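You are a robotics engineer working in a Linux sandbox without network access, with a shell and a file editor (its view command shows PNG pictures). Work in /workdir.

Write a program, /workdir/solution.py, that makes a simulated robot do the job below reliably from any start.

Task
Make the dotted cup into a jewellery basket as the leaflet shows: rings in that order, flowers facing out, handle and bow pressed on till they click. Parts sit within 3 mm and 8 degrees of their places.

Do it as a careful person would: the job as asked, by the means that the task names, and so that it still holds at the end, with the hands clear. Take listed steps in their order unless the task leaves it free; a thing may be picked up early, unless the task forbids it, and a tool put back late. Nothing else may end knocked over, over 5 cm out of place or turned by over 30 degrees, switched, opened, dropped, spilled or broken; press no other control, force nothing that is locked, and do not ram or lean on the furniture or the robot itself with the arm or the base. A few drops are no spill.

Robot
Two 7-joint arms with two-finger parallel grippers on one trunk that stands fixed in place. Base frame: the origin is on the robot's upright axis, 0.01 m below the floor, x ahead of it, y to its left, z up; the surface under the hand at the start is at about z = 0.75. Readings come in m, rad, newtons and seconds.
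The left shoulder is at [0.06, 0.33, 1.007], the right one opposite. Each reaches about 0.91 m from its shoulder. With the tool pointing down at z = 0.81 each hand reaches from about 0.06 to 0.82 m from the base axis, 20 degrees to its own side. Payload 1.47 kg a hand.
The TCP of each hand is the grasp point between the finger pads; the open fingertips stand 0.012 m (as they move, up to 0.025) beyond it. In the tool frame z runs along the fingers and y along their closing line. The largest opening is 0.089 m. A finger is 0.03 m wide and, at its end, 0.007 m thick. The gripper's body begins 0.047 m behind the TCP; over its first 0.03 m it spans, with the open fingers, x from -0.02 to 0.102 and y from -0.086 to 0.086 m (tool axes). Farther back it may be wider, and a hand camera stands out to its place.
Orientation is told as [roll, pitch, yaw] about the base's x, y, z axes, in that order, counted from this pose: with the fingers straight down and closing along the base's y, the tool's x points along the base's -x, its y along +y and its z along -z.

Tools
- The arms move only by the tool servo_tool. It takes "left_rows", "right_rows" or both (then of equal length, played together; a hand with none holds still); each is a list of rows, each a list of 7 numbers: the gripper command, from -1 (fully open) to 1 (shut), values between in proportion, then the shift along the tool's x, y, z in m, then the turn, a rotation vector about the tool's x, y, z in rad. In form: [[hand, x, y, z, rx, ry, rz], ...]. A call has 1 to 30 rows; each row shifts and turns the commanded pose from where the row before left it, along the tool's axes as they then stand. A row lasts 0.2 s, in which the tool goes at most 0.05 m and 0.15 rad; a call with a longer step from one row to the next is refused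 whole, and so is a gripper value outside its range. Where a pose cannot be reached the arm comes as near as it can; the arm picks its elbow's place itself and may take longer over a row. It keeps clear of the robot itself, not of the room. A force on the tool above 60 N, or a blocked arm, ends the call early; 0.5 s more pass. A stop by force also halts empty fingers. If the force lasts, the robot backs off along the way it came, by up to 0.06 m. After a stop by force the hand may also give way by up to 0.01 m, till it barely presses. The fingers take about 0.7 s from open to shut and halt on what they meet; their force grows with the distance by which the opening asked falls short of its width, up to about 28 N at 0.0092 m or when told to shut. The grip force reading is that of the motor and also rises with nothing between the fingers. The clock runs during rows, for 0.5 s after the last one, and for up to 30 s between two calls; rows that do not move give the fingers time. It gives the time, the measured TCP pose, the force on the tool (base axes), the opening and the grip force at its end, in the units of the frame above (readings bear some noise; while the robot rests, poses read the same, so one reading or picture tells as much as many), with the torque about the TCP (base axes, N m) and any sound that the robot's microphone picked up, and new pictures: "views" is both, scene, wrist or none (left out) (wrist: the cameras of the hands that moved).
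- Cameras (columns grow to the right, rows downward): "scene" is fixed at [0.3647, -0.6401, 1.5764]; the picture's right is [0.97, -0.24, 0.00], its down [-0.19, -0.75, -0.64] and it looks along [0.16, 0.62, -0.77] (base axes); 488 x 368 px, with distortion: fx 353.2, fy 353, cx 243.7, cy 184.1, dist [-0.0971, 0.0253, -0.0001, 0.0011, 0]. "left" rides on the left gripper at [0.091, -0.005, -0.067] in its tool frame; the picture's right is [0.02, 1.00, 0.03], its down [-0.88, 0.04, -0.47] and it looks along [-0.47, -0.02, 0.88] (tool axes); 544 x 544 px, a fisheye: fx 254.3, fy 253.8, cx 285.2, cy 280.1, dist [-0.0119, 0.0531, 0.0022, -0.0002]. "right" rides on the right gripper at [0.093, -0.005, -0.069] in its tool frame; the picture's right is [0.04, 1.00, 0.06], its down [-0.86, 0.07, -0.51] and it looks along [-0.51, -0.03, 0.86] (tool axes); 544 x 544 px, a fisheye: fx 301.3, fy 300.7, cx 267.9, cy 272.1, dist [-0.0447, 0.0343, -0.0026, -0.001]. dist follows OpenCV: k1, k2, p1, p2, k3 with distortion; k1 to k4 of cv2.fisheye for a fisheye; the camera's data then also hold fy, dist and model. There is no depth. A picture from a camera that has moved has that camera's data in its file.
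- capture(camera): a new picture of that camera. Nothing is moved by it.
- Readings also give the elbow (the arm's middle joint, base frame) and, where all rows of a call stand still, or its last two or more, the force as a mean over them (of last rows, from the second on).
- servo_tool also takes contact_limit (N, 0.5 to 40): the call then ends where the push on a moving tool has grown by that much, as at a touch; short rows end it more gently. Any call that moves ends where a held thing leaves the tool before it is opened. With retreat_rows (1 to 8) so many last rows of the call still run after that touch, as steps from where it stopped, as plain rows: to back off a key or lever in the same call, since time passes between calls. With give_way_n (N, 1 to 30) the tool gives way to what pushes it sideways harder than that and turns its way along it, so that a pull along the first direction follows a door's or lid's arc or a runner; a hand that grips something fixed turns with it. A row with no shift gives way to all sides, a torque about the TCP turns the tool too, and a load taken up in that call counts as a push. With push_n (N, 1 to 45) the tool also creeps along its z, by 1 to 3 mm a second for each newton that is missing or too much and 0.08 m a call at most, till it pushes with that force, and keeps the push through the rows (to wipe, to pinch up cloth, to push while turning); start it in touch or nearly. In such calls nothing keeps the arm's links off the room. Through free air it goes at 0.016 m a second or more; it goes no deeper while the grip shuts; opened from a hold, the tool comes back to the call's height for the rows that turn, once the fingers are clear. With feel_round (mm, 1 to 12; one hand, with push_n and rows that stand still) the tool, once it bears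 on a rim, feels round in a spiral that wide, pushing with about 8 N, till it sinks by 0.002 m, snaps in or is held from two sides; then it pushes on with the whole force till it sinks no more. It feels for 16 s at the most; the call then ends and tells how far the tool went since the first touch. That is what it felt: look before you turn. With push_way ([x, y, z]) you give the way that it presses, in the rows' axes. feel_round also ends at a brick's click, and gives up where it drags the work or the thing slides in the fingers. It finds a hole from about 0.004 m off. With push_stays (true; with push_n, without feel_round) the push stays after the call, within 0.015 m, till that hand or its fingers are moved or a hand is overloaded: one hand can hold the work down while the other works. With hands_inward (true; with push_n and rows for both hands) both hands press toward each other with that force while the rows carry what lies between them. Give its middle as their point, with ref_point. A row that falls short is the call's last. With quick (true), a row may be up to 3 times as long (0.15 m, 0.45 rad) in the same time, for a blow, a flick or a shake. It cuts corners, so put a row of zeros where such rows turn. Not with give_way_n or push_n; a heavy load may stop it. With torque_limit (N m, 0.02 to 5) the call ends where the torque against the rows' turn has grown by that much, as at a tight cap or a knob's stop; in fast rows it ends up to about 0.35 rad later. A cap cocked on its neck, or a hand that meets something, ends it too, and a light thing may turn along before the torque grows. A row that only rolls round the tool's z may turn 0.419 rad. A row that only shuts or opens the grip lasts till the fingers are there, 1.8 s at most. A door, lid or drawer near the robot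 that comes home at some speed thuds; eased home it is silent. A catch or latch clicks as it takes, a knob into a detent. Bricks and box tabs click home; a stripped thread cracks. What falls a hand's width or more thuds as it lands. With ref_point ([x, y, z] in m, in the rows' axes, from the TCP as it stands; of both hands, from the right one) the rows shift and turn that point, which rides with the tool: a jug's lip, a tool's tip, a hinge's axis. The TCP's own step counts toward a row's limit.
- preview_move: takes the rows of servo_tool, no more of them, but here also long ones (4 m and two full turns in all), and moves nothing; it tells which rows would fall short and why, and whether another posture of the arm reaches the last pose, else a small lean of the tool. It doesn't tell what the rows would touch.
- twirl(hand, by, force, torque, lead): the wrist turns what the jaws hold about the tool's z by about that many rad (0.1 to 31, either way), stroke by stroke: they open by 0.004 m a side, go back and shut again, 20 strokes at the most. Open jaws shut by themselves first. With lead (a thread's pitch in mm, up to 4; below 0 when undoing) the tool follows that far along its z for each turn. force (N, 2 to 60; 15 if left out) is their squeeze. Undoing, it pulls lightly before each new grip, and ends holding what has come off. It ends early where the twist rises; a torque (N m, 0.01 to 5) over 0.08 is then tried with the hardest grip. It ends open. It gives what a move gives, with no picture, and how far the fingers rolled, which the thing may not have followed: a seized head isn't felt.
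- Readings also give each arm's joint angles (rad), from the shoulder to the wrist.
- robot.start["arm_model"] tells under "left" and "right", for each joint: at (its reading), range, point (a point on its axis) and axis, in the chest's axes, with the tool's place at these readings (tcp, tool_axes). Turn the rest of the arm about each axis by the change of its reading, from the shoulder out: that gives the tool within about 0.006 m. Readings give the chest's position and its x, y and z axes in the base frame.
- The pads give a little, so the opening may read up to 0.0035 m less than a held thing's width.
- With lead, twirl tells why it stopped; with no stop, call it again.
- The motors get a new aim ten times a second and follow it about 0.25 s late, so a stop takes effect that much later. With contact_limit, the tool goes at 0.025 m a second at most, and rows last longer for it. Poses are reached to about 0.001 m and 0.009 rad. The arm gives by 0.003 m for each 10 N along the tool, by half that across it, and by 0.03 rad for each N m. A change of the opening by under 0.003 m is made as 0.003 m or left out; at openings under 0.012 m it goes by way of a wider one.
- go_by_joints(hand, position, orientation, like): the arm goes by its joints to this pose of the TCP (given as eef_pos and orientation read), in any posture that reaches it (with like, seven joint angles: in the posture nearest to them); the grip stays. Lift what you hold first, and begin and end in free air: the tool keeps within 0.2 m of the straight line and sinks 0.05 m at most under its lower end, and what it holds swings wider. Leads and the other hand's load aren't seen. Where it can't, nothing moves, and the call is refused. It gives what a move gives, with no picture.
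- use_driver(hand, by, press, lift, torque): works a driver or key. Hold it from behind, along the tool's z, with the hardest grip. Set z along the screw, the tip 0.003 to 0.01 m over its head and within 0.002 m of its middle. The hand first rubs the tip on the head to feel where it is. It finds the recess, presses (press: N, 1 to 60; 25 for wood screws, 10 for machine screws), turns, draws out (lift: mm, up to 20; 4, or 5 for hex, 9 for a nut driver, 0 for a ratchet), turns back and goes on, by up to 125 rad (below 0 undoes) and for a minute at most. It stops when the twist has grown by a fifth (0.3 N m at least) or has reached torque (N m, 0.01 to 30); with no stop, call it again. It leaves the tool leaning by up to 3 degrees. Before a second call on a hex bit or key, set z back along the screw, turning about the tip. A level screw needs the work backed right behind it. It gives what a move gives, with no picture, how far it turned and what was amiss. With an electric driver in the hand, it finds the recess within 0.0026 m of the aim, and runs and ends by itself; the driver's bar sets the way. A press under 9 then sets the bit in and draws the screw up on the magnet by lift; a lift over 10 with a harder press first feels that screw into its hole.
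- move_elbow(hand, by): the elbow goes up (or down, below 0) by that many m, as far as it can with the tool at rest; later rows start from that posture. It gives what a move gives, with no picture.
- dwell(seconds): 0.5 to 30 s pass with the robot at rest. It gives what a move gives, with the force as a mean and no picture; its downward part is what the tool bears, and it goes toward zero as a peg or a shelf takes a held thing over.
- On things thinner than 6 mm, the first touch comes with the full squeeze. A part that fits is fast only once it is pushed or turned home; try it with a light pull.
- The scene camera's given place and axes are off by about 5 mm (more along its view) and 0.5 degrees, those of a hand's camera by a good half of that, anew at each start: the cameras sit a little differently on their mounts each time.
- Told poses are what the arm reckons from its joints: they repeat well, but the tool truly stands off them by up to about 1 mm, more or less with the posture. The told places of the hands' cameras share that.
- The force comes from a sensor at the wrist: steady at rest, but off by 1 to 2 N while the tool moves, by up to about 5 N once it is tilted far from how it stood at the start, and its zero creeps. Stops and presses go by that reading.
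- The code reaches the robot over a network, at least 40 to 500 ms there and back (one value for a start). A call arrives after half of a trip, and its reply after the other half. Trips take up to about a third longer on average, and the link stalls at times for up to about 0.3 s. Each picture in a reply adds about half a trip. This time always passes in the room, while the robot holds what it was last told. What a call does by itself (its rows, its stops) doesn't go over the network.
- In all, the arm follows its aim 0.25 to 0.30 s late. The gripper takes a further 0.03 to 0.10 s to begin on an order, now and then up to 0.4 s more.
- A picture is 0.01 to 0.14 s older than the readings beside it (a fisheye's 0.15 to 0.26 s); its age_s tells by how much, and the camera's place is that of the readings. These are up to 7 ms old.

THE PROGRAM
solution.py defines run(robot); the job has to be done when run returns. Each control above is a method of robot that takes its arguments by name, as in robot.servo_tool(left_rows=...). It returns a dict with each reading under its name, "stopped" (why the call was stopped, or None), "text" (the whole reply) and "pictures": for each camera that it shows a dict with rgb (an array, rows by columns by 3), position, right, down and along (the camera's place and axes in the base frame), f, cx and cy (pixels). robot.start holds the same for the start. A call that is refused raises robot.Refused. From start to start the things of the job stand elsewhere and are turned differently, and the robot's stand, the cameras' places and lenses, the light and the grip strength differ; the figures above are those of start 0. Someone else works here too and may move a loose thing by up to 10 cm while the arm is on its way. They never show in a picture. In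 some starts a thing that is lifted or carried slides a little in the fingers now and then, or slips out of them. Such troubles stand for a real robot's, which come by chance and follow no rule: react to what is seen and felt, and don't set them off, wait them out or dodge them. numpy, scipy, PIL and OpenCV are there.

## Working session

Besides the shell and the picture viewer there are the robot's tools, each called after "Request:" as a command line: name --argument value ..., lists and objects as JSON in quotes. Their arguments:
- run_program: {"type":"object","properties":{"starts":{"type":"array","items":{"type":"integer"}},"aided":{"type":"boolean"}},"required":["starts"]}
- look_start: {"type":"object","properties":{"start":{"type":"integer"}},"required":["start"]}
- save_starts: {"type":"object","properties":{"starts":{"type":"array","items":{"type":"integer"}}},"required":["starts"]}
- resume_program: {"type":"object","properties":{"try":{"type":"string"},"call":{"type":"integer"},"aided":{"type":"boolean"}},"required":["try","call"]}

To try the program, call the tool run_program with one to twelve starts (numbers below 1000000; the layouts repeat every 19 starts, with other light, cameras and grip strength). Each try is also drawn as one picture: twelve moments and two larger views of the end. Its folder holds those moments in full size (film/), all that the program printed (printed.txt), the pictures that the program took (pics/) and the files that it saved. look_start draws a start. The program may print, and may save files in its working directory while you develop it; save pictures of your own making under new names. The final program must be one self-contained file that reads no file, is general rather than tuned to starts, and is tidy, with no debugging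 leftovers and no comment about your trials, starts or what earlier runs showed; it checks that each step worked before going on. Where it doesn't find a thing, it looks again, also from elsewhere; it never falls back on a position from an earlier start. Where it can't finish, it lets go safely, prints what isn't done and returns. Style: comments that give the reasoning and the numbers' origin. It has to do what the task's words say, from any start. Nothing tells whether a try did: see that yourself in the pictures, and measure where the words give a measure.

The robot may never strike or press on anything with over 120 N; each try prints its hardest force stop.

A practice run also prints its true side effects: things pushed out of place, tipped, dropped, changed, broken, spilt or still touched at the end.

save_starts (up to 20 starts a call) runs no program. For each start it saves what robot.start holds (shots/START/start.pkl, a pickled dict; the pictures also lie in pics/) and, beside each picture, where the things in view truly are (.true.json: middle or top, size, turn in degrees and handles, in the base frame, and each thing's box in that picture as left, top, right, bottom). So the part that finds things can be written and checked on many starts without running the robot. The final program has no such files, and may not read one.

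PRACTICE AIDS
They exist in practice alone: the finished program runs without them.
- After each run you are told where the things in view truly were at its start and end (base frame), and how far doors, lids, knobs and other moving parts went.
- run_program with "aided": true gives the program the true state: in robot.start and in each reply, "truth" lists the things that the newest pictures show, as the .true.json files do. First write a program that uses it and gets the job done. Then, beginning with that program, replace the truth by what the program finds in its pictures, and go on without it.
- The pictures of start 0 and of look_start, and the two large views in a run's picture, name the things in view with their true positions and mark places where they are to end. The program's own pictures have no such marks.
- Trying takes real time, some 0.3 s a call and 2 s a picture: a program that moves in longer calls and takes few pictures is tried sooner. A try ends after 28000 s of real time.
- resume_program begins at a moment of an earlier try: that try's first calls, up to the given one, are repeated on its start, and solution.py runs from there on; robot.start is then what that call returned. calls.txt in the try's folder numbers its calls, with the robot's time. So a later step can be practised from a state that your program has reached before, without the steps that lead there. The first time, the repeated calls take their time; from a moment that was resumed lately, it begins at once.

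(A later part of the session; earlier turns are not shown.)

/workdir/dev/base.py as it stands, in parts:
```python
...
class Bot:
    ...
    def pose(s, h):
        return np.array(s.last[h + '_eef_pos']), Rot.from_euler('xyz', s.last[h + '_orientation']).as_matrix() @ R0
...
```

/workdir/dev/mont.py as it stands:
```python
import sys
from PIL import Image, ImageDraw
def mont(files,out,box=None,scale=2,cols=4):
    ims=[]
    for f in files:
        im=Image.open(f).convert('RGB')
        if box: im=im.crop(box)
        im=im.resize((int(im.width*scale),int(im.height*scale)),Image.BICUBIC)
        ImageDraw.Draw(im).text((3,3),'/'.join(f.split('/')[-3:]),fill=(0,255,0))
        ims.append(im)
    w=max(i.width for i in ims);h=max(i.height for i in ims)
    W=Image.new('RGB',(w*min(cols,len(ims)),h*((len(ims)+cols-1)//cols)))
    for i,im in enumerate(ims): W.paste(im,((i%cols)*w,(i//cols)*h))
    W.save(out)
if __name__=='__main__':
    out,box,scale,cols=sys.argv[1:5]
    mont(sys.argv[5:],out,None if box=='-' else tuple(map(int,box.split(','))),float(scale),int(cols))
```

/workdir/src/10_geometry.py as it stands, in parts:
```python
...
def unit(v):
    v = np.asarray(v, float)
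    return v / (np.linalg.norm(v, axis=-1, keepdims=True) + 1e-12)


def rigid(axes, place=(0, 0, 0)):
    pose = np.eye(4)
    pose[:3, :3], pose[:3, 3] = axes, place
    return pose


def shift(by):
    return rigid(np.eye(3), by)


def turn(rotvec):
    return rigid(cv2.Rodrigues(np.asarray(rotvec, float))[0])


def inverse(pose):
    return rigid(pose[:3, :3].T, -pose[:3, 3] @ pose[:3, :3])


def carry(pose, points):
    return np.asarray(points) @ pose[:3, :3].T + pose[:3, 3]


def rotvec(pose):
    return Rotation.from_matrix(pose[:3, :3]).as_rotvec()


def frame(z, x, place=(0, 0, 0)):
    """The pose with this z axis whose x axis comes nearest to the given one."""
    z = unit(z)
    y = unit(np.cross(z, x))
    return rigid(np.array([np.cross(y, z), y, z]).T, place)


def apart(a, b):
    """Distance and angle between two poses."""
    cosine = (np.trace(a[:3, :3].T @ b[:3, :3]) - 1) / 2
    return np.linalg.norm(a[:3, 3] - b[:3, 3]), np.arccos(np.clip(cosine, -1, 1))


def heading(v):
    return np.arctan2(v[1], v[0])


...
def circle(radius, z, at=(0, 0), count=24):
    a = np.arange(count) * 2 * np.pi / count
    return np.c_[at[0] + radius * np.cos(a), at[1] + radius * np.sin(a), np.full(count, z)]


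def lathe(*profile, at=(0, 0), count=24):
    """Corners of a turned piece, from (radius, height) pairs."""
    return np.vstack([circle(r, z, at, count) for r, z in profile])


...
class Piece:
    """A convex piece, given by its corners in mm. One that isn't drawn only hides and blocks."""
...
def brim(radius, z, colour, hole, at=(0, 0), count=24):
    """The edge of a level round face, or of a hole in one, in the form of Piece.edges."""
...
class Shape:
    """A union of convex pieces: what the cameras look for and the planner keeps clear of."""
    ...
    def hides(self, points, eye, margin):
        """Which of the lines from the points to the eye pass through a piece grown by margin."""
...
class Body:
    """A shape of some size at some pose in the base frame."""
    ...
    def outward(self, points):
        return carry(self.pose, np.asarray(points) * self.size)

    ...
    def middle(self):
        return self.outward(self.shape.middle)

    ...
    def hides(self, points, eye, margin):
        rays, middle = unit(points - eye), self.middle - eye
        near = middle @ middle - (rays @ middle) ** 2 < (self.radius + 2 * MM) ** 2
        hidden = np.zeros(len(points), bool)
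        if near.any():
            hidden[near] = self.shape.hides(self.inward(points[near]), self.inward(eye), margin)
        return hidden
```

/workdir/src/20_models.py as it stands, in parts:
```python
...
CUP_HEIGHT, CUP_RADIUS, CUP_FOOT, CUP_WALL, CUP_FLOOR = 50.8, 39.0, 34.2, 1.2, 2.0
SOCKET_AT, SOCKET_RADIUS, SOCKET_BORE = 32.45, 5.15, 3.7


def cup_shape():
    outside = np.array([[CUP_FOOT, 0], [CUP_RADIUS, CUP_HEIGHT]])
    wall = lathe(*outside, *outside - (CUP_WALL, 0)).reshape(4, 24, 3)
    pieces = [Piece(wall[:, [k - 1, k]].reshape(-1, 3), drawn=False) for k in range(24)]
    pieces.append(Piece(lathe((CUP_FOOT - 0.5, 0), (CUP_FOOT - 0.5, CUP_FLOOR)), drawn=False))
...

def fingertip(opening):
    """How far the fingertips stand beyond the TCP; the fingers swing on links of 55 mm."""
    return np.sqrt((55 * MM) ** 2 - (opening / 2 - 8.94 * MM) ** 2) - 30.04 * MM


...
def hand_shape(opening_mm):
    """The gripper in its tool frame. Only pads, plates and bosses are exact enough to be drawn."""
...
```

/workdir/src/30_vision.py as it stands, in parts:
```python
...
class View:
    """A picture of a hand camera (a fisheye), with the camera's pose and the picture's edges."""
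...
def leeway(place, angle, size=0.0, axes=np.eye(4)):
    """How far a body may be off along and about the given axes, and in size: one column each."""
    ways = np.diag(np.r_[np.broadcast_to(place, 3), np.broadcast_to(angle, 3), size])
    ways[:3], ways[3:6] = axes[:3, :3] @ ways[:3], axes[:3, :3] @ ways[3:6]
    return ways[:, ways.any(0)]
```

View /workdir/tmp/a.png

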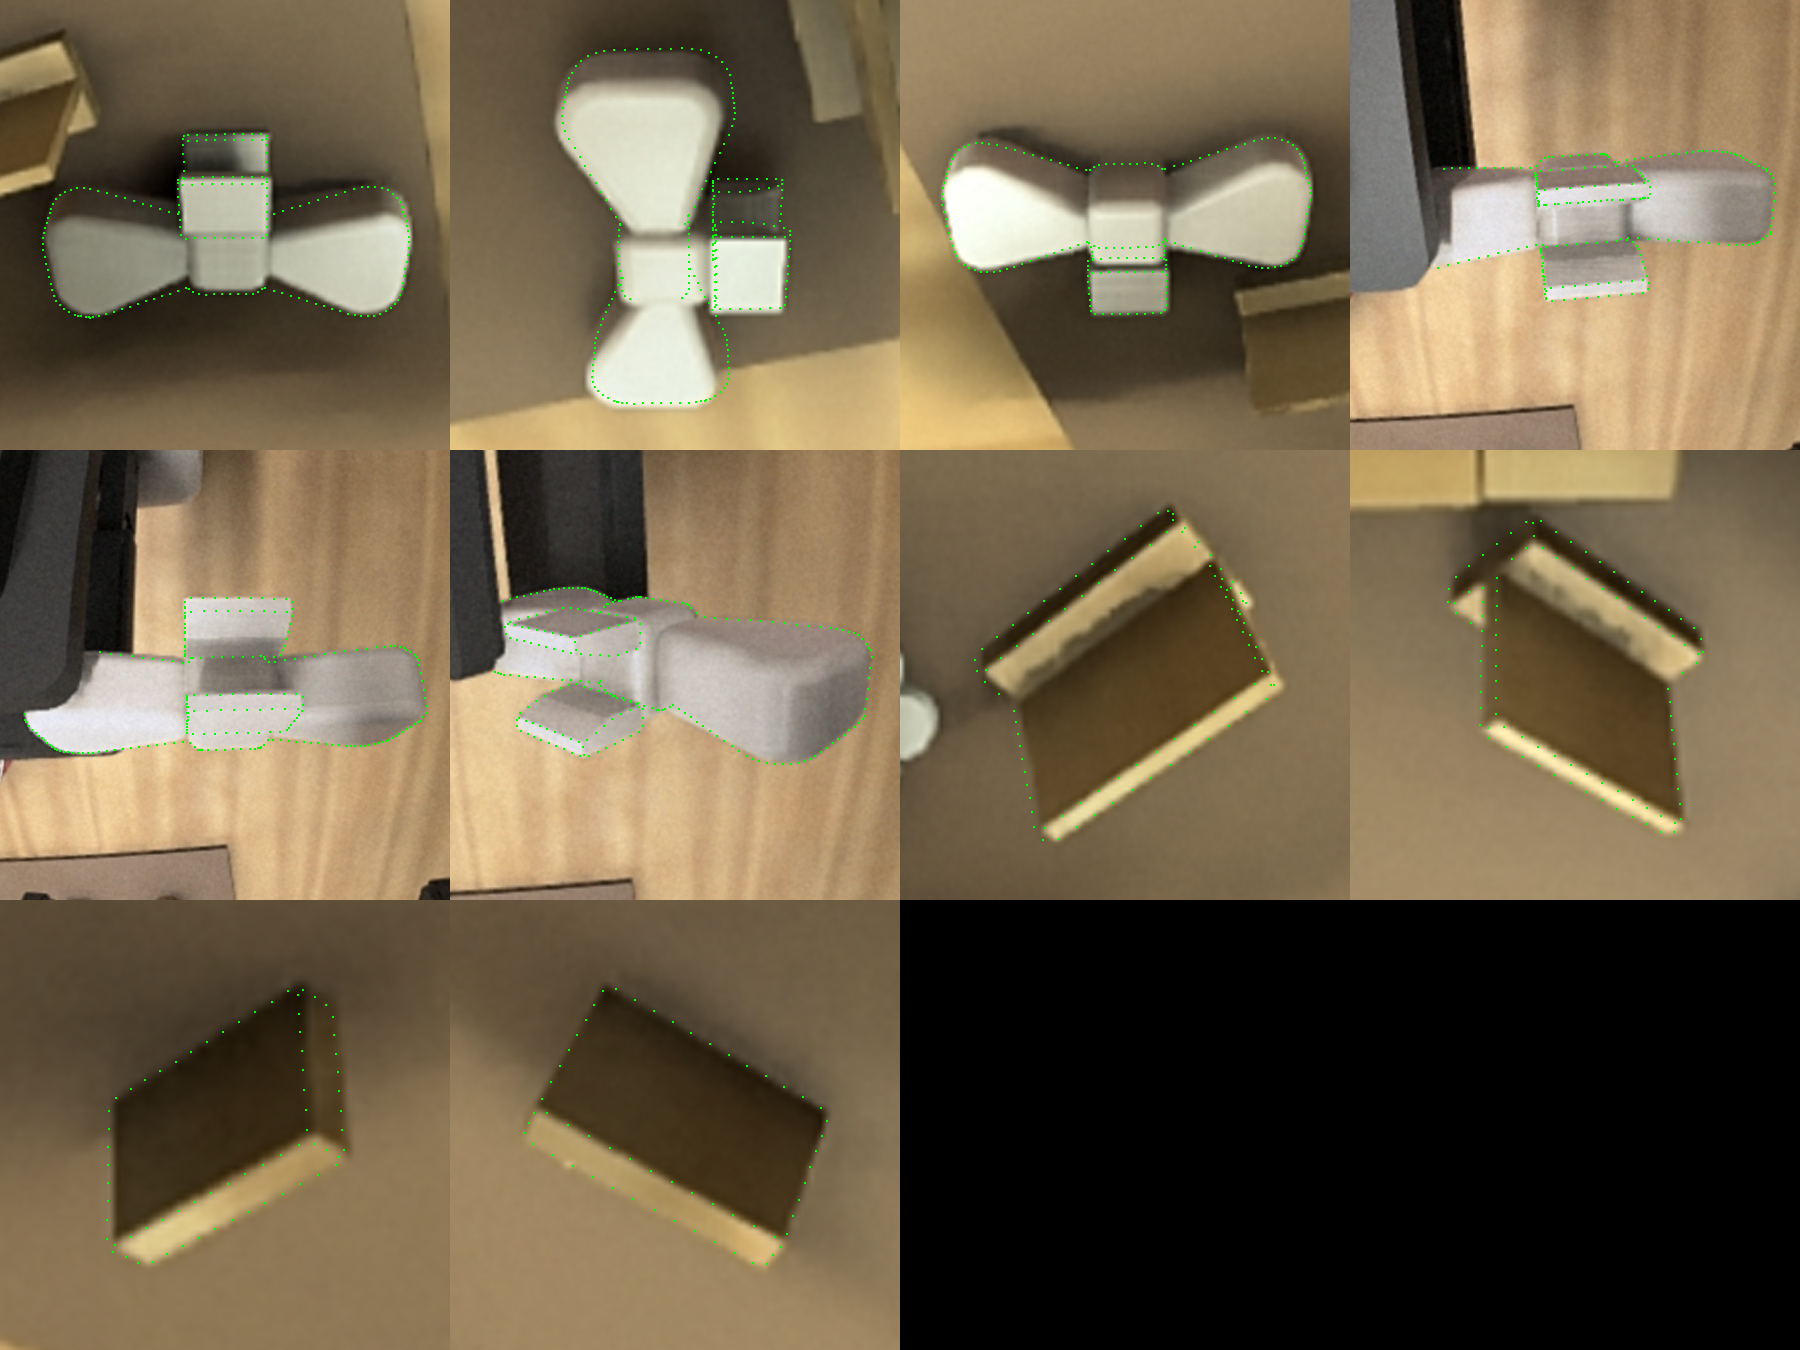

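```bash
cd /workdir && python3 - <<'E'
s=open('src/20_models.py').read()
s=s.replace('''SOCKET_AT, SOCKET_RADIUS, SOCKET_BORE = 32.45, 5.15, 3.7
''','''SOCKET_AT, SOCKET_RADIUS, SOCKET_BORE = 32.45, 5.15, 3.7
POST_HEIGHT, POST_RADIUS, DISC_HEIGHT, DISC_RADIUS = 48.0, 7.0, 4.0, 26.8
RING_HEIGHT, RING_RADIUS, RING_BORE = 6.0, 11.2, 8.8
PEG_LENGTH, PEG_SLOT = 32.0, 16.2
ROD_RADIUS, HANDLE_HEIGHT = 2.35, 88.1
BOARD_HEIGHT, STUD_HEIGHT = 5.0, 13.0
''')
s=s.replace('''def fingertip(''','''def post_shape():
    disc = lathe((DISC_RADIUS, 0), (DISC_RADIUS, DISC_HEIGHT), count=48)
    stem = lathe((POST_RADIUS, DISC_HEIGHT), (POST_RADIUS, 40), (3.5, POST_HEIGHT))
    return Shape([Piece(disc, 'blue'), Piece(stem, 'wood')], gap=2 * MM)


def ring_shape():
    band = lathe((RING_RADIUS, 0), (RING_RADIUS, RING_HEIGHT), count=32)
    return Shape([Piece(band)], [brim(RING_BORE, RING_HEIGHT, '', True, count=32)], 2.3 * MM)


def slab(discs, back, front, bevel=0.0, count=12):
    """Corners of a plate in the x-z plane that spans the discs (x, z, radius)."""
    layers = [lathe((r - bevel, back), (r, back + bevel), (r, front - bevel), (r - bevel, front),
                    at=(x, z), count=count) for x, z, r in discs]
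    return np.vstack(layers)[:, [0, 2, 1]]


def prongs(half_width, gap, mouth, outside, lead, length, colour):
    """The two sides of a slot that opens downward; gap, mouth and outside are half widths."""
    one = np.vstack([box(half_width, (gap, outside), (lead, length)),
                     box(half_width, (mouth, outside), (0, lead))])
    return [Piece(one * (1, side, 1), colour) for side in (-1, 1)]


def peg_shape(colour):
    """The origin is in the mouth of the slot, and the flower faces along y."""
    petals = [slab([(x, z, 4.2)], 3.8, 6.6) for x, z, _ in circle(6.9, 0, (0, 14.2), 6)]
    return Shape([Piece(box(3.85, 3.7, (PEG_SLOT, PEG_LENGTH)), 'wood'),
                  *prongs(4.05, 1.4, 3.2, 3.8, 3, PEG_SLOT, 'wood'),
                  *[Piece(petal, colour) for petal in petals],
                  Piece(slab([(0, 14.2, 3.3)], 3.8, 7.6), drawn=False)], gap=1.4 * MM)


def handle_shape():
    """The origin lies between the tips of the legs; the middle two lengths are the white band."""
    half = np.array([(SOCKET_AT, 0, 1), (SOCKET_AT, 0, 29), (33.3, 0, 34), (34.7, 0, 40),
                     (35.8, 0, 46), (35.9, 0, 52), (34.5, 0, 60), (31.7, 0, 67.5), (27.9, 0, 74.6),
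                     (22.5, 0, 80.8), (15.5, 0, 85.2), (7.7, 0, 87.3), (0, 0, HANDLE_HEIGHT)])
    line = np.vstack([half, half[-2::-1] * (-1, 1, 1)])
    ways = unit(np.diff(line, axis=0))
    ways = np.vstack([ways[:1], ways[1:] + ways[:-1], ways[-1:]])
    hoops = [carry(frame(way, Y, at), circle(ROD_RADIUS, 0, count=12)) for at, way in zip(line, ways)]
    return Shape([Piece(np.vstack(pair), 'white' if np.vstack(pair)[:, 2].mean() > 87 else 'red')
                  for pair in zip(hoops, hoops[1:])], gap=2.5 * MM)


def bow_shape():
    """The origin is in the mouth of the clip."""
    wing = slab([(18.4, 18.5, 4.5), (18.4, 10.5, 4.5), (2, 14.5, 1.9)], -4.05, 4.05, 1, 16)
    knot = slab([(x, z, 2) for x in (-3, 3) for z in (10, 16.3)], -5.2, 5.2, 1.2, 16)
    return Shape([Piece(corners, 'white') for corners in (wing, wing * (-1, 1, 1), knot)]
                 + prongs(5.05, 2.85, 4.15, 5.55, 4.3, 8, 'white'), gap=1.4 * MM)


def wooden(*boxes):
    return Shape([Piece(corners, 'wood') for corners in boxes], gap=2 * MM)


def fingertip(''')
s+='''

CUP, POST, HANDLE, BOW = 'cup', 'ring post', 'handle', 'bow'
WHITE_PEG, YELLOW_PEG = PEGS = 'white flower peg', 'yellow flower peg'
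RINGS = 'gold ring', 'silver ring', 'red stone ring', 'blue stone ring'
SHAPES = {CUP: cup_shape(), POST: post_shape(), HANDLE: handle_shape(), BOW: bow_shape(),
          WHITE_PEG: peg_shape('white'), YELLOW_PEG: peg_shape('yellow'),
          **dict.fromkeys(RINGS, ring_shape()),
          # What stands on the two boards to hold the parts.
          'block': wooden(box(42, 8, (0, 16))),
          'peg fin': wooden(box(12, 6, (0, 3.6)), box(12, 1, (3.6, 21.7))),
          'bow fin': wooden(box(12, 2.2, (0, 15.7))),
          'stud': wooden(lathe((RING_RADIUS, -8), (RING_RADIUS, 0)), lathe((6, 0), (6, 5)))}
'''
open('src/20_models.py','w').write(s)
E
cat > src/50_arm.py <<'E'


# ---------------------------------------------------------------- the arms

class Setback(Exception):
    """A step went wrong in a way that a fresh look and another go may mend."""


# Link offsets and joint ranges, from the arm model with all joints turned back to zero.
UPPER_ARM, FOREARM, WRIST = np.array([(0.0525, 0, 0.293), (-0.0775, 0, 0.3425), (-0.076, 0, 0.247)])
JOINT_RANGES = np.array([(-3.05, 3.05), (-2.02, 2.06), (-3.05, 3.05), (-0.05, 3.16),
                         (-3.05, 3.05), (-1.66, 3.11), (-3.05, 3.05)])
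WIDEST = 0.0888
FINGERS_DOWN = rigid(np.diag([-1.0, 1.0, -1.0]))  # the pose from which orientations are told
FAR_ENOUGH = 0.03


def clearance(a, b):
    """The gap between two bodies, as far as it matters."""
    small, large = sorted((a, b), key=lambda body: body.radius)
    if (np.linalg.norm(a.middle - b.middle) - a.radius - b.radius > FAR_ENOUGH
            or large.distance(small.middle[None])[0] - small.radius > FAR_ENOUGH):
        return FAR_ENOUGH
    gap = large.distance(small.outward(small.shape.cloud)).min()
    return gap if gap > 8 * MM else min(gap, small.distance(large.outward(large.shape.corners)).min())


class Arm:
    """One arm: its kinematics, its moves among the known things, and its camera."""

    def __init__(self, bench, name):
        self.bench, self.name, self.side = bench, name, 1 if name == 'left' else -1
        self.shoulder = np.array([0.06, 0.33 * self.side, 1.007])
        self.senses = np.array([-self.side, 1] * 4)[:7]
        self.aim, self.command = self.tool, np.clip(1 - 2 * self.opening / WIDEST, -1, 1)
        self.held, self.grasp = None, None  # the held body, and the tool's pose in its frame
        self.fix, self.bracket = np.eye(4), None

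    @property
    def other(self):
        return next(arm for arm in self.bench.arms if arm is not self)

    def reading(self, what):
        return np.array(self.bench.readings[f'{self.name}_{what}'], float)

    @property
    def tool(self):
        axes = Rotation.from_euler('xyz', self.reading('orientation')).as_matrix()
        return rigid(axes, self.reading('eef_pos')) @ FINGERS_DOWN

    @property
    def joints(self):
        return self.reading('joint angles')

    @property
    def opening(self):
        return float(self.reading('gripper_width'))

    def hand(self, tool=None, opening=None):
        shape = hand_shape(round((self.opening if opening is None else opening) / MM * 2.5) / 2.5)
        return Body(shape, self.tool if tool is None else tool)

    def load(self, tool=None):
        """What the hand holds, where it is with the tool at that pose."""
        tool = self.tool if tool is None else tool
        return [self.held.at(tool @ inverse(self.grasp))] if self.held else []

    # -- kinematics

    def forward(self, joints):
        """The tool's pose, and balls (x, y, z, radius) that enclose the arm down to the flange."""
        q = joints * self.senses
        upper = shift(self.shoulder) @ turn(Z * q[0]) @ turn(Y * q[1]) @ turn(Z * q[2])
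        fore = upper @ shift(UPPER_ARM) @ turn(Y * q[3])
        wrist = fore @ shift(FOREARM) @ turn(Z * q[4]) @ turn(Y * q[5])
        centres = np.vstack([carry(upper, [UPPER_ARM / 2, UPPER_ARM]),
                             carry(fore, [FOREARM - Z * back for back in (0.26, 0.17, 0.09, 0)]),
                             carry(wrist, [WRIST - Z * back for back in (0.28, 0.23, 0.18)])])
        radii = [0.08, 0.09, 0.07, 0.06, 0.06, 0.075, 0.055, 0.055, 0.05]
        return wrist @ shift(WRIST) @ turn(Z * (q[6] + np.pi)), np.c_[centres, radii]

    def postures(self, tool, spare=0.12):
        """The elbow-up postures with joint 3 at zero that reach this pose, the nearest first.

        Once joint 7 is chosen, the wrist's place and so joints 1, 2 and 4 follow. The right
        choices are those that leave the axis of joint 6 square to the forearm.
        """
        upper, fore = np.linalg.norm(UPPER_ARM), np.linalg.norm(FOREARM)
        x, y, z, place = tool[:3].T

        def given(q7):
            cos, sin = np.cos(q7)[:, None], np.sin(q7)[:, None]
            x6, y6 = sin * y - cos * x, -sin * x - cos * y
            span = place - WRIST[0] * x6 - WRIST[2] * z - self.shoulder
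            length, q1 = np.linalg.norm(span, axis=1), heading(span.T)
            pitch = np.arccos(span[:, 2] / length)
            up, down = (np.arccos(np.clip((a * a + length ** 2 - b * b) / (2 * a * length), -1, 1))
                        for a, b in ((upper, fore), (fore, upper)))
            q2 = pitch - up - np.arctan2(UPPER_ARM[0], UPPER_ARM[2])
            slope = (pitch + down - np.arctan2(FOREARM[0], FOREARM[2]))[:, None]
            out = unit(span * (1, 1, 0))
            x4, z4 = np.cos(slope) * out - np.sin(slope) * Z, np.sin(slope) * out + np.cos(slope) * Z
            y4 = out[:, [1, 0, 2]] * (-1, 1, 0)
            q5 = np.arctan2(-(y6 * x4).sum(1), (y6 * y4).sum(1))
            q6 = np.arctan2(-(x6 * z4).sum(1), z4 @ z)
            joints = np.c_[q1, q2, 0 * q1, slope[:, 0] - q2, q5, q6, q7] * self.senses
            return (y6 * z4).sum(1), joints, length

        grid = np.linspace(-np.pi, np.pi, 121)
        skew = given(grid)[0]
        k = np.nonzero((skew[:-1] > 0) != (skew[1:] > 0))[0]
        _, joints, length = given(grid[k] + (grid[1] - grid[0]) * skew[k] / (skew[k] - skew[k + 1]))
        good = ((joints > JOINT_RANGES[:, 0] + spare) & (joints < JOINT_RANGES[:, 1] - spare)).all(1)
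        good &= (0.24 < length) & (length < upper + fore - 0.05 * spare)  # not folded, not stretched
        return sorted(joints[good], key=self.effort)

    def effort(self, joints):
        return np.abs(joints - self.joints) @ (1, 1, 1, 1, 0.7, 0.7, 0.3)

    def follows(self, joints, tools):
        """Whether the arm passes smoothly from this posture through these nearby poses."""
        for tool in tools:
            near = [q for q in self.postures(tool, 0.06) if np.abs(q - joints).max() < 0.45]
            if not near:
                return False
            joints = near[0]
        return True

    # -- room to move

    def hand_room(self, tool, things, opening=None, loaded=True):
        movers = [self.hand(tool, opening)] + (self.load(tool) if loaded else [])
        return min([body.bottom - self.bench.table for body in movers]
                   + [clearance(body, thing) for body in movers for thing in things])

    def arm_room(self, joints, things):
        """The links keep 2 cm more from everything than the hand: the arm picks its own elbow."""
        balls = self.forward(joints)[1]
        heights = [balls[:, 2] - self.bench.table, np.hypot(*balls[:, :2].T) - 0.12]  # the trunk
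        gaps = heights + [thing.distance(balls[:, :3]) for thing in things if thing.radius > 0.04]
        return (np.array(gaps) - balls[:, 3]).min() - 0.02

    def room_to_other(self, joints):
        other = self.other
        (tool, balls), (_, others) = self.forward(joints), other.forward(other.joints)
        hand, other_hand = self.hand(tool), other.hand()
        between = np.linalg.norm(balls[:, None, :3] - others[:, :3], axis=2)
        links = min((between - balls[:, 3:] - others[:, 3]).min(),
                    (hand.distance(others[:, :3]) - others[:, 3]).min(),
                    (other_hand.distance(balls[:, :3]) - balls[:, 3]).min())
        return min([links - 0.02] + [clearance(a, b) - 0.005 for a in [hand] + self.load(tool)
                                     for b in [other_hand] + other.load()])

    def room(self, joints):
        things = self.bench.standing()
        return min(self.hand_room(self.forward(joints)[0], things), self.arm_room(joints, things),
                   self.room_to_other(joints))

    def route(self, goal):
        """Postures to pass on the way to this one: as low as will do, so that a slip does no harm."""
        def raised(joints, by):
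            tool = self.forward(joints)[0]
            inward = unit((self.shoulder - tool[:3, 3]) * (1, 1, 0))
            near = [q for back in (0, 0.5) for q in self.postures(shift((Z + back * inward) * by) @ tool)
                    if np.abs(q - joints).max() < 0.4 + 4 * by]
            return near[:1]

        @functools.lru_cache(None)
        def free(a, b):
            a, b = np.array(a), np.array(b)
            sweep = np.abs(b - a) @ (0.6, 0.6, 0.4, 0.4, 0.25, 0.25, 0.1)  # m a rad, at the hand
            shares = np.linspace(0, 1, int(sweep / 0.025) + 3)[1:]
            for share in sorted(shares, key=lambda s: s * 7 % 1):
                joints = a + share * (b - a)
                place = self.forward(joints)[0][:3, 3]
                need = min([0.02] + [room - 2 * MM + 0.1 * np.linalg.norm(place - end)
                                     for room, end in ends])
                if self.room(joints) < need:
                    return False
            return True

        start = self.joints
        ends = [(min(self.room(q), 0.012), self.forward(q)[0][:3, 3]) for q in (start, goal)]
        ways = [[]]
        for by in (0.03, 0.06, 0.1, 0.16, 0.24):
            up, down = raised(start, by), raised(goal, by)
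            ways += [up, down, up + down]
        ways += [way[:1] + self.postures(self.home)[:1] + way[1:] for way in ways if len(way) == 2]
        for way in ways:
            stops = [tuple(q) for q in [start, *way, goal]]
            if all(free(a, b) for a, b in zip(stops, stops[1:])):
                return way + [goal]
        return None

    # -- moves

    @property
    def home(self):
        return shift([0.33, 0.36 * self.side, 1.0]) @ turn(Z * -self.side) @ FINGERS_DOWN

    def go_by_joints(self, joints):
        tool = self.forward(joints)[0]
        angles = Rotation.from_matrix((tool @ FINGERS_DOWN)[:3, :3]).as_euler('xyz')
        reply = self.bench.call('go_by_joints', hand=self.name, position=tool[:3, 3].tolist(),
                                orientation=angles.tolist(), like=joints.tolist())
        self.aim = tool
        if reply['stopped'] or apart(self.tool, tool)[0] > 0.01:
            self.aim = self.tool
            raise Setback(f'the {self.name} arm did not get through')

    def travel(self, goal):
        """Goes to this posture if there is a free way, in legs short enough to keep to it."""
        way = self.route(goal)
        for a, b in zip([self.joints] + (way or []), way or []):
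            legs = int(np.ceil((np.abs(b - a) / (0.8, 0.8, 0.8, 0.8, 1, 1, 2.5)).max() + 1e-6))
            for share in np.arange(1, legs + 1) / legs:
                self.go_by_joints(a + share * (b - a))
        return way is not None

    def go(self, tool, then=()):
        """Goes to this pose, in a posture from which the poses in then can follow."""
        postures = [q for q in self.postures(tool) if self.follows(q, then)
                    and self.arm_room(q, self.bench.standing()) > 0]
        if any(self.room_to_other(q) > 0.015 and self.travel(q) for q in postures):
            return
        if postures and tool is not None:
            self.other.park()
        if not any(self.travel(q) for q in postures):
            raise Setback(f'there is no free way for the {self.name} arm')

    def park(self):
        if apart(self.tool, self.home)[0] > 0.01:
            any(self.travel(q) for q in self.postures(self.home))

    def line(self, goal, step=0.012, **options):
        """Moves straight, by so much a row of 0.2 s. Rows count from the last aim, not the reading."""
        distance, angle = apart(self.aim, goal)
        count = int(np.clip(np.ceil(max(distance / step, angle / 0.06)), 1, 30))
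        by, spin = (goal - self.aim)[:3, 3] / count, rotvec(inverse(self.aim) @ goal) / count
        rows = [[self.command, *by @ (self.aim @ turn(spin * k))[:3, :3], *spin] for k in range(count)]
        reply = self.bench.call('servo_tool', **{f'{self.name}_rows': np.array(rows).tolist()}, **options)
        self.aim = self.tool if reply['stopped'] or 'out of reach' in reply['text'] else goal
        return reply

    def rise(self, by):
        return self.line(shift(Z * by) @ self.aim)

    def jaws(self, opening, steps=1):
        last, self.command = self.command, np.clip(1 - 2 * opening / WIDEST, -1, 1)
        rows = np.zeros((steps, 7))
        rows[:, 0] = np.linspace(last, self.command, steps + 1)[1:]
        self.bench.call('servo_tool', **{f'{self.name}_rows': rows.tolist()})

    # -- the camera

    def view(self):
        """A picture, once the arm has settled: it is up to 0.26 s older than its readings."""
        self.bench.settle()
        picture = self.bench.robot.capture(camera=self.name)['pictures'][self.name]
        view = View(picture, self.fix, [self.hand(), self.other.hand()])
        self.bracket = inverse(self.tool) @ view.pose @ inverse(self.fix)
        return view

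    def look_at(self, body, sides, distances):
        """Takes the camera to where it sees the body well, from the first of the sides if it can."""
        things, offers = self.bench.standing(), []
        choices = itertools.product(enumerate(unit(sides)), distances, range(0, 360, 30), (5, 25))
        for (rank, side), distance, roll, above_middle in choices:
            camera = frame(-side, (0.6, 0.8, 0), body.middle + side * distance)
            camera = camera @ turn(Z * roll * DEG) @ turn(-X * above_middle * DEG)
            tool = camera @ inverse(self.bracket @ self.fix)
            if tool[2, 2] < -0.3 and tool[2, 3] > self.bench.table + 0.04:
                offers += [(0.6 * rank + 40 * distance + self.effort(q), q, tool, camera[:3, 3])
                           for q in self.postures(tool)]
        points = body.outward(body.shape.cloud[::len(body.shape.cloud) // 40 + 1])
        tries = 0
        for _, joints, tool, eye in sorted(offers, key=lambda offer: offer[0]):
            if (tries < 6 and self.hand_room(tool, things) > 0.015 and self.room(joints) > 0.015
                    and self.hand(tool).hides(points, eye, 0).mean() < 0.1):
                tries += 1
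                if self.travel(joints):
                    return True
        return False
E
cat > src/60_bench.py <<'E'


class Bench:
    """The robot, and what it knows of the things before it."""

    def __init__(self, robot):
        self.robot, self.readings, self.settled = robot, robot.start, True
        self.table, self.size = 0.75, 1.0  # till the cup has been measured
        self.things = {}
        self.arms = self.left, self.right = Arm(self, 'left'), Arm(self, 'right')

    def call(self, control, **arguments):
        try:
            self.readings = getattr(self.robot, control)(**arguments)
        except self.robot.Refused as refusal:
            raise Setback(f'{control} was refused: {refusal}') from None
        self.settled = control == 'dwell'
        return self.readings

    def settle(self):
        if not self.settled:
            self.call('dwell', seconds=0.5)

    def standing(self, *but):
        return [body for name, body in self.things.items() if name not in but]
E
cat > dev/t_kin.py <<'E'
exec(open('/workdir/dev/lib.py').read())
class R: pass
L=pickle.load(open('runs/007_start0/log.pkl','rb'))
r=R(); r.start=L[0]['state']; b=Bench(r)
for e in L[8::3]:
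    b.readings=e['state']
    for a in b.arms:
        T,balls=a.forward(a.joints); t0=time.time(); P=a.postures(a.tool); t1=time.time(); rm=a.room(a.joints); t2=time.time()
        print(a.name,np.round(apart(T,a.tool),4),a.joints.round(2),[q.round(2) for q in P][:2],[np.round(apart(a.forward(q)[0],a.tool),5).tolist() for q in P][:1],round(rm,3),'%.2f %.2f ms'%((t1-t0)*1e3,(t2-t1)*1e3))
for s in range(19):
    st=pickle.load(open(f'shots/{s}/start.pkl','rb')); print(s,st['left_joint angles'],st['right_joint angles'],st['chest position'])
print([a.postures(a.home) for a in b.arms])
E
time python3 dev/t_kin.py
```

```text
left [0.0006 0.0024] [ 0.43 -0.5  -0.02  2.47 -0.01  1.17 -2.73] [array([ 0.41, -0.5 ,  0.  ,  2.47,  0.  ,  1.17, -2.73])] [[0.0, 1e-05]] 0.025 0.63 16.82 ms
right [0.0006 0.0012] [ 0.43 -0.5  -0.02  2.47 -0.01  1.17 -2.73] [array([ 0.41, -0.5 ,  0.  ,  2.47, -0.  ,  1.17, -2.73])] [[0.0, 1e-05]] 0.025 0.46 0.89 ms
left [0.0012 0.0026] [ 0.49  0.45  0.    1.83  0.    0.87 -1.07] [array([ 0.5 ,  0.45,  0.  ,  1.83,  0.  ,  0.87, -1.07])] [[0.0, 0.0]] 0.025 0.72 0.73 ms
right [0.0006 0.0012] [ 0.43 -0.5  -0.02  2.47 -0.01  1.17 -2.73] [array([ 0.41, -0.5 ,  0.  ,  2.47, -0.  ,  1.17, -2.73])] [[0.0, 1e-05]] 0.025 0.44 0.69 ms
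left [0.0006 0.0036] [ 0.68  0.74  0.02  1.29 -0.35  1.41 -0.76] [array([ 0.7 ,  0.74,  0.  ,  1.29, -0.34,  1.41, -0.76])] [[0.0, 2e-05]] 0.01 0.52 0.72 ms
right [0.0005 0.0028] [ 0.43 -0.5  -0.02  2.47 -0.01  1.17 -2.73] [array([ 0.41, -0.5 ,  0.  ,  2.47, -0.  ,  1.17, -2.73])] [[0.0, 1e-05]] 0.01 0.34 0.66 ms
left [0.0003 0.0011] [ 0.25  0.83  0.    1.17 -0.13  1.26 -0.75] [array([ 0.25,  0.83,  0.  ,  1.17, -0.13,  1.26, -0.76])] [[0.0, 2e-05]] 0.025 0.38 0.76 ms
right [0.0004 0.0028] [ 0.43 -0.5  -0.02  2.47 -0.01  1.17 -2.73] [array([ 0.41, -0.5 ,  0.  ,  2.47, -0.  ,  1.17, -2.73])] [[0.0, 1e-05]] 0.025 0.36 0.64 ms
left [0.0005 0.0018] [0.29 0.53 0.   1.69 0.2  0.97 1.22] [array([0.29, 0.53, 0.  , 1.69, 0.21, 0.97, 1.21])] [[0.0, 1e-05]] 0.025 0.37 0.68 ms
right [0.0004 0.0028] [ 0.43 -0.5  -0.02  2.47 -0.01  1.17 -2.73] [array([ 0.41, -0.5 ,  0.  ,  2.47, -0.  ,  1.17, -2.73])] [[0.0, 1e-05]] 0.025 0.38 0.71 ms
left [0.0002 0.0021] [ 0.34 -0.74 -0.17  2.56 -0.12  1.31 -1.71] [array([ 0.11, -0.72,  0.  ,  2.56,  0.  ,  1.31, -1.83])] [[0.0, 0.0]] 0.025 0.32 8.46 ms
right [0.0008 0.0024] [ 0.54  0.49 -0.    1.76  0.    0.89 -1.03] [array([ 0.54,  0.49,  0.  ,  1.76, -0.  ,  0.89, -1.03])] [[0.0, 0.0]] 0.025 0.40 0.80 ms
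left [0.0002 0.0021] [ 0.34 -0.74 -0.17  2.56 -0.12  1.31 -1.71] [array([ 0.11, -0.72,  0.  ,  2.56,  0.  ,  1.31, -1.83])] [[0.0, 0.0]] 0.025 0.41 0.77 ms
right [0.0008 0.0018] [ 0.71  0.82  0.03  1.16 -0.35  1.48 -0.74] [array([ 0.73,  0.82,  0.  ,  1.16, -0.32,  1.48, -0.76])] [[0.0, 3e-05]] 0.025 0.39 0.72 ms
left [0.0002 0.0021] [ 0.34 -0.74 -0.17  2.56 -0.12  1.31 -1.71] [array([ 0.11, -0.72,  0.  ,  2.56,  0.  ,  1.31, -1.83])] [[0.0, 0.0]] 0.025 0.38 0.67 ms
right [0.0003 0.0012] [ 0.07  0.4  -0.    1.74 -0.21  1.02 -1.4 ] [array([ 0.07,  0.4 ,  0.  ,  1.74, -0.21,  1.02, -1.4 ])] [[0.0, 1e-05]] 0.025 0.44 0.71 ms
left [0.0002 0.0021] [ 0.34 -0.74 -0.17  2.56 -0.12  1.31 -1.71] [array([ 0.11, -0.72,  0.  ,  2.56,  0.  ,  1.31, -1.83])] [[0.0, 0.0]] 0.025 0.38 0.71 ms
right [0.0002 0.0014] [ 0.62  0.3   0.18  2.29 -0.1   0.56 -1.07] [array([ 0.8 ,  0.3 ,  0.  ,  2.29, -0.  ,  0.55, -1.14])] [[0.0, 0.0]] -0.0 0.37 0.65 ms
0 [0.663, -0.154, -0.169, 2.028, -0.026, 1.265, -2.637] [1.119, -0.571, -0.653, 2.225, -0.34, 1.398, -2.536] [-0.0002, 0.0, 1.007]
1 [-0.665, -0.251, -0.091, 2.211, -0.023, 1.18, 2.396] [1.569, -0.691, -0.888, 2.084, -0.518, 1.543, -2.311] [-0.0, -0.0, 1.0069]
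2 [0.25, 0.052, 0.272, 1.796, -0.016, 1.297, -2.616] [1.539, -0.724, -0.878, 2.128, -0.534, 1.534, -2.313] [-0.0, -0.0001, 1.0071]
3 [0.442, 0.091, 0.218, 1.604, -0.019, 1.449, -2.48] [-1.019, -0.705, 0.6, 2.231, 0.375, 1.527, 2.587] [0.0001, -0.0001, 1.0071]
4 [1.269, -0.419, -0.735, 2.103, -0.281, 1.368, -2.505] [1.147, -0.37, -0.635, 2.063, -0.22, 1.384, -2.555] [-0.0, 0.0001, 1.007]
5 [-0.63, -0.272, -0.216, 2.129, -0.059, 1.278, 2.318] [0.735, -0.222, -0.056, 1.995, -0.014, 1.367, -2.461] [-0.0, -0.0001, 1.0072]
6 [-0.719, -0.262, -0.106, 1.941, -0.028, 1.461, 2.323] [1.731, -0.529, -1.19, 2.115, -0.515, 1.281, -2.388] [0.0, 0.0001, 1.0071]
7 [0.899, -0.274, -0.431, 2.114, -0.119, 1.281, -2.625] [0.929, -0.353, -0.276, 2.056, -0.094, 1.424, -2.456] [0.0, -0.0, 1.007]
8 [1.279, -0.379, -0.752, 2.128, -0.265, 1.307, -2.508] [1.656, -0.576, -1.121, 2.07, -0.522, 1.375, -2.421] [0.0002, 0.0001, 1.007]
9 [1.279, -0.382, -0.764, 2.166, -0.274, 1.271, -2.505] [0.984, -0.377, -0.326, 2.101, -0.12, 1.401, -2.442] [-0.0001, -0.0, 1.007]
10 [1.611, -0.677, -1.122, 2.084, -0.607, 1.424, -2.449] [1.126, -0.225, -0.59, 1.955, -0.129, 1.379, -2.571] [0.0, -0.0, 1.0069]
11 [1.278, -0.393, -0.726, 2.028, -0.26, 1.419, -2.512] [1.531, -0.738, -1.052, 2.185, -0.634, 1.415, -2.412] [0.0002, 0.0, 1.0069]
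12 [-0.7, -0.269, 0.089, 2.047, 0.026, 1.36, 2.524] [1.463, -0.731, -0.997, 2.075, -0.595, 1.527, -2.505] [-0.0001, 0.0, 1.0069]
13 [1.326, -0.325, -0.874, 2.098, -0.26, 1.265, -2.585] [2.066, -0.771, -1.461, 1.819, -0.771, 1.47, -2.393] [-0.0, -0.0, 1.0068]
14 [-0.641, -0.262, -0.133, 2.161, -0.035, 1.241, 2.384] [-0.318, 0.145, -0.422, 1.763, 0.063, 1.248, 2.386] [0.0001, 0.0, 1.0071]
15 [0.592, -0.134, 0.119, 1.831, 0.014, 1.445, -2.433] [-1.255, -0.387, 0.777, 2.026, 0.272, 1.405, 2.58] [-0.0001, -0.0001, 1.0069]
16 [-0.187, 0.145, -0.499, 1.724, 0.072, 1.29, 2.442] [1.599, -0.639, -1.267, 2.049, -0.621, 1.358, -2.592] [0.0001, -0.0001, 1.0069]
17 [1.278, -0.384, -0.766, 2.173, -0.279, 1.265, -2.508] [1.607, -0.651, -0.902, 2.021, -0.496, 1.564, -2.316] [-0.0, 0.0001, 1.0069]
18 [0.815, -0.529, -0.447, 2.255, -0.223, 1.377, -2.674] [0.674, -0.215, -0.002, 1.904, -0.002, 1.452, -2.471] [-0.0002, 0.0001, 1.007]
[[array([-0.1107, -0.7258, -0.    ,  2.559 ,  0.    ,  1.3084,  2.0309])], [array([-0.1107, -0.7258, -0.    ,  2.559 ,  0.    ,  1.3084,  2.0309])]]
real	0m1.038s
user	0m0.796s
sys	0m0.185s
```

```bash
cd /workdir && cat > dev/spy.py <<'E'


# ======== development only: records what the program saw
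import pickle, time, traceback
class Spy:
    def __init__(self, robot):
        self._r = robot; self.start = robot.start; self.Refused = robot.Refused
        self.log = []; self.calls = []; self.truth = {}; self.state = robot.start; self.note(robot.start); self.tag = ''; self.n = 0
    def note(self, rep):
        for t in rep.get('truth') or []:
            if isinstance(t, dict): self.truth[t['name']] = t
    def __getattr__(self, name):
        def call(**kw):
            self.n += 1
            rep = getattr(self._r, name)(**kw); self.note(rep)
            if name == 'capture':
                pic = dict(rep['pictures'][kw['camera']]); pic['rgb'] = cv2.imencode('.png', np.ascontiguousarray(pic['rgb']))[1]
                self.log.append(dict(tag=self.tag, n=self.n, hand=kw['camera'], pic=pic, state={k: v for k, v in self.state.items() if k not in ('pictures', 'truth')}, truth=dict(self.truth), fresh=[t['name'] for t in rep.get('truth') or [] if isinstance(t, dict)]))
            else:
                self.state = rep; self.calls.append((self.n, self.tag, name, kw, {k: v for k, v in rep.items() if k not in ('pictures', 'truth')}))
            return rep
        return call
    def dump(self, **extra):
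        pickle.dump(dict(log=self.log, calls=self.calls, **extra), open('log.pkl', 'wb'))
TRUE = {CUP: 'basket body', POST: 'ring post', HANDLE: 'arched handle', BOW: 'white bow', WHITE_PEG: WHITE_PEG, YELLOW_PEG: YELLOW_PEG,
        'gold ring': 'wide gold ring', 'silver ring': 'wide silver ring', 'red stone ring': 'red stone ring', 'blue stone ring': 'blue stone ring'}
E
cat > dev/e6.py <<'E'
def run(robot):
    spy = Spy(robot); b = Bench(spy)
    try:
        for a in b.arms: a.park(); print(a.name, a.joints, spy.state['time'])
        for a in b.arms:
            spy.tag = 'home'; a.view()
        def station(a, x, y, z, tilt):
            R = turn(-Y * tilt * DEG) @ turn(Z * np.pi) @ FINGERS_DOWN
            a.go(shift(np.array([x, y * a.side, z]) - (R @ a.bracket)[:3, 3]) @ R)
        for a in b.arms:
            for k, (x, y, z, tilt) in enumerate([(0.48, 0.40, 1.05, 15), (0.62, 0.40, 1.05, 20), (0.62, 0.14, 1.05, 20), (0.5, 0.14, 1.15, 65), (0.48, 0.14, 1.05, 15)]):
                station(a, x, y, z, tilt); spy.tag = 'survey' if tilt < 40 else 'ahead'; v = a.view()
                if k == 2:
                    p0 = v.pose; vs = [v]; spy.tag = 'fingers'
                    fit(vs, {}, slack=0, mount=leeway(5 * MM, 0), reaches=(14, 12, 10, 8, 6, 4, 3, 2))
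                    a.fix = inverse(p0) @ v.pose
                    for w in (0.05, 0.02):
                        a.jaws(w); vs.append(a.view())
                    sc = fit(vs, {}, slack=0, mount=leeway(5 * MM, 0.05 * DEG)); a.fix = inverse(p0) @ v.pose
                    print(a.name, sc, a.fix[:3, 3].round(4)); a.jaws(WIDEST)
            a.park()
        T = spy.truth; b.table = T['basket body']['foot_top_z'][0]
        def boxes():
            for n, t in T.items():
                lo, hi = t['foot_top_z']; sx, sy = np.array(t['size'][:2]) * 500
                if t['tilt'] > 20: sx = sy = max(t['size']) * 500
                b.things[n] = Body(Shape([Piece(box(sx, sy, (0, (hi - lo) / MM)))], gap=max(sx, 30) / 10 * MM), shift([*t['centre'][:2], lo]) @ turn(Z * t['yaw'] * DEG))
        for n in list(TRUE.values()):
            boxes(); body = b.things[n]; a = b.left if body.middle[1] > 0 else b.right
            back = unit((a.shoulder - body.middle) * (1, 1, 0)); spy.tag = n; t0 = time.process_time()
            if np.linalg.norm(a.other.tool[:3, 3] - body.middle) < 0.3: a.other.park()
            ok = a.look_at(body, [Z, Z + 0.3 * back], (0.15, 0.19))
            if ok: a.view()
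            ok2 = None
            if 'ring' not in n or n == POST:
                ok2 = a.look_at(body, [Z + carry(turn(Z * k * DEG), back) for k in (0, 50, -50, 100, -100)], (0.15, 0.19))
                if ok2: a.view()
            if not ok or ok2 is False: print(n, ok, ok2, round(time.process_time() - t0, 1))
        n = 'jewellery basket leaflet'; body = b.things[n]; spy.tag = 'leaflet'
        for a in b.arms: a.park()
        for a in b.arms:
            f = -body.pose[:3, 1] * np.sign(body.pose[0, 1])
            ok = a.look_at(Body(SHAPES[BOW], shift(body.middle + Z * 0.02)), [f + 0.6 * Z, f + Z], (0.28, 0.32)); a.view(); a.park()
            if not ok: print('leaflet', ok)
    except Exception:
        traceback.print_exc()
    print(spy.state['time'], spy.n, time.process_time())
    spy.dump(fix={a.name: a.fix for a in b.arms})
E
cat > dev/build.sh <<'E'
#!/bin/bash
cd /workdir; cat src/[0-9]*.py "$@" > solution.py; python3 -m py_compile solution.py && wc -l solution.py
E
chmod +x dev/build.sh; dev/build.sh dev/spy.py dev/e6.py; df -h /workdir | tail -1
```

```text
892 solution.py
/dev/vda        252G  1.7G   80G   3% /
```

Request:
run_program --starts '[1]' --aided true

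```text
start 1: the program ran to its end; ended at 75 s after 57 calls; force stops 0; side effects: none; picture: runs/009_start1/film.png
truly, at the start (base frame, m): basket body middle [0.668, 0.041, 0.756], turned -78.0 degrees; ring post middle [0.757, 0.155, 0.759], turned -100.0 degrees; wide gold ring middle [0.624, 0.274, 0.747], turned -115.0 degrees; blue stone ring middle [0.686, 0.252, 0.747], turned -91.0 degrees; red stone ring middle [0.602, 0.211, 0.747], turned -42.0 degrees; wide silver ring middle [0.664, 0.189, 0.747], turned 151.0 degrees; white flower peg middle [0.519, -0.257, 0.747], turned 39.0 degrees; yellow flower peg middle [0.586, -0.236, 0.742], turned -117.0 degrees; arched handle middle [0.694, -0.249, 0.782], turned -96.0 degrees; white bow middle [0.734, -0.153, 0.737], turned 147.0 degrees; trim board middle [0.664, -0.284, 0.745], turned -96.0 degrees
truly, at the end (base frame, m): basket body middle [0.668, 0.041, 0.756], turned -78.0 degrees; ring post middle [0.757, 0.155, 0.759], turned -100.0 degrees; wide gold ring middle [0.624, 0.274, 0.747], turned -115.0 degrees; blue stone ring middle [0.686, 0.252, 0.747], turned -91.0 degrees; red stone ring middle [0.602, 0.211, 0.747], turned -42.0 degrees; wide silver ring middle [0.664, 0.189, 0.747], turned 151.0 degrees; white flower peg middle [0.519, -0.257, 0.747], turned 39.0 degrees; yellow flower peg middle [0.586, -0.236, 0.742], turned -117.0 degrees; arched handle middle [0.694, -0.249, 0.782], turned -96.0 degrees; white bow middle [0.734, -0.153, 0.737], turned 147.0 degrees; trim board middle [0.664, -0.284, 0.745], turned -96.0 degrees
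left [-0.138 -0.728  0.023  2.56   0.014  1.309  2.019] 1.6
right [-0.126 -0.73   0.01   2.562  0.009  1.306  2.021] 9.2
left [0.69635698] [ 0.0018  0.0015 -0.0026]
right [0.71270475] [ 0.0024 -0.0011 -0.0014]
Traceback (most recent call last):
  File "solution.py", line 873, in run
    boxes(); body = b.things[n]; a = b.left if body.middle[1] > 0 else b.right
    ~~~~~^^
  File "solution.py", line 869, in boxes
    lo, hi = t['foot_top_z']; sx, sy = np.array(t['size'][:2]) * 500
             ~^^^^^^^^^^^^^^
KeyError: 'foot_top_z'
74.7 57 1.664620639
```

```bash
cd /workdir && python3 - <<'E'
import pickle
D=pickle.load(open('runs/009_start1/log.pkl','rb'))
for n,t in D['log'][-1]['truth'].items():
    if 'foot_top_z' not in t: print(t)
for c in D['calls'][:12]: print(c[0],c[2],c[4]['time'],c[3].get('like') and [round(x,2) for x in c[3]['like']],c[4].get(c[3].get('hand','left')+'_joint angles'))
E
sed -i "s/lo, hi = t\['foot_top_z'\]; sx/lo, hi = t.get('foot_top_z', (b.table, b.table + t['size'][2])); sx/; s/if t\['tilt'\] > 20/if t.get('tilt', 0) > 20/" dev/e6.py;  dev/build.sh dev/spy.py dev/e6.py; python3 dev/mont.py tmp/a.png - 0.66 5 $(ls runs/009_start1/pics/*.png | grep -v 000_ | head -16)
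```

```text
{'name': 'white t-shirt', 'centre': [0.517, -0.768, 0.76], 'corners': [[0.403, -0.712, 0.739], [0.506, -0.867, 0.77], [0.602, -0.852, 0.745], [0.539, -0.658, 0.743]], 'top_z': 0.805, 'own_corners': [[0.578, -0.79, 0.734], [0.555, -0.701, 0.734], [0.527, -0.672, 0.733], [0.555, -0.853, 0.733]], 'lies_open': 0.2, 'neck': [0.418, -0.741, 0.734]}
1 go_by_joints 1.6 [-0.11, -0.73, 0.0, 2.56, 0.0, 1.31, 2.03] [-0.138, -0.728, 0.023, 2.56, 0.014, 1.309, 2.019]
2 go_by_joints 4.2 [1.01, -0.7, -0.59, 2.24, -0.35, 1.46, -0.86] [0.962, -0.682, -0.565, 2.244, -0.316, 1.456, -0.892]
3 go_by_joints 6.7 [0.45, -0.71, -0.3, 2.4, -0.17, 1.39, 0.58] [0.44, -0.714, -0.29, 2.403, -0.168, 1.386, 0.581]
4 go_by_joints 9.2 [-0.11, -0.73, 0.0, 2.56, 0.0, 1.31, 2.03] [-0.126, -0.73, 0.01, 2.562, 0.009, 1.306, 2.021]
5 dwell 10.3 None [-0.138, -0.724, 0.021, 2.559, 0.014, 1.309, 2.019]
8 go_by_joints 14.2 [-0.21, -0.6, 0.0, 2.68, 0.07, 0.81, -0.25] [-0.197, -0.595, -0.012, 2.677, 0.07, 0.805, -0.25]
9 dwell 15.3 None [-0.197, -0.595, -0.012, 2.677, 0.07, 0.805, -0.248]
11 go_by_joints 17.0 [-0.14, -0.1, 0.0, 2.31, 0.09, 0.58, -0.21] [-0.161, -0.098, 0.019, 2.313, 0.093, 0.586, -0.208]
12 dwell 18.2 None [-0.161, -0.099, 0.019, 2.313, 0.093, 0.583, -0.208]
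14 go_by_joints 21.0 [0.42, 0.02, 0.0, 2.17, -0.23, 0.65, 0.58] [0.091, 0.021, 0.325, 2.168, -0.241, 0.644, 0.581]
15 dwell 22.1 None [0.091, 0.021, 0.325, 2.168, -0.241, 0.644, 0.581]
17 servo_tool 24.5 None [0.091, 0.024, 0.325, 2.166, -0.243, 0.646, 0.583]
892 solution.py
```

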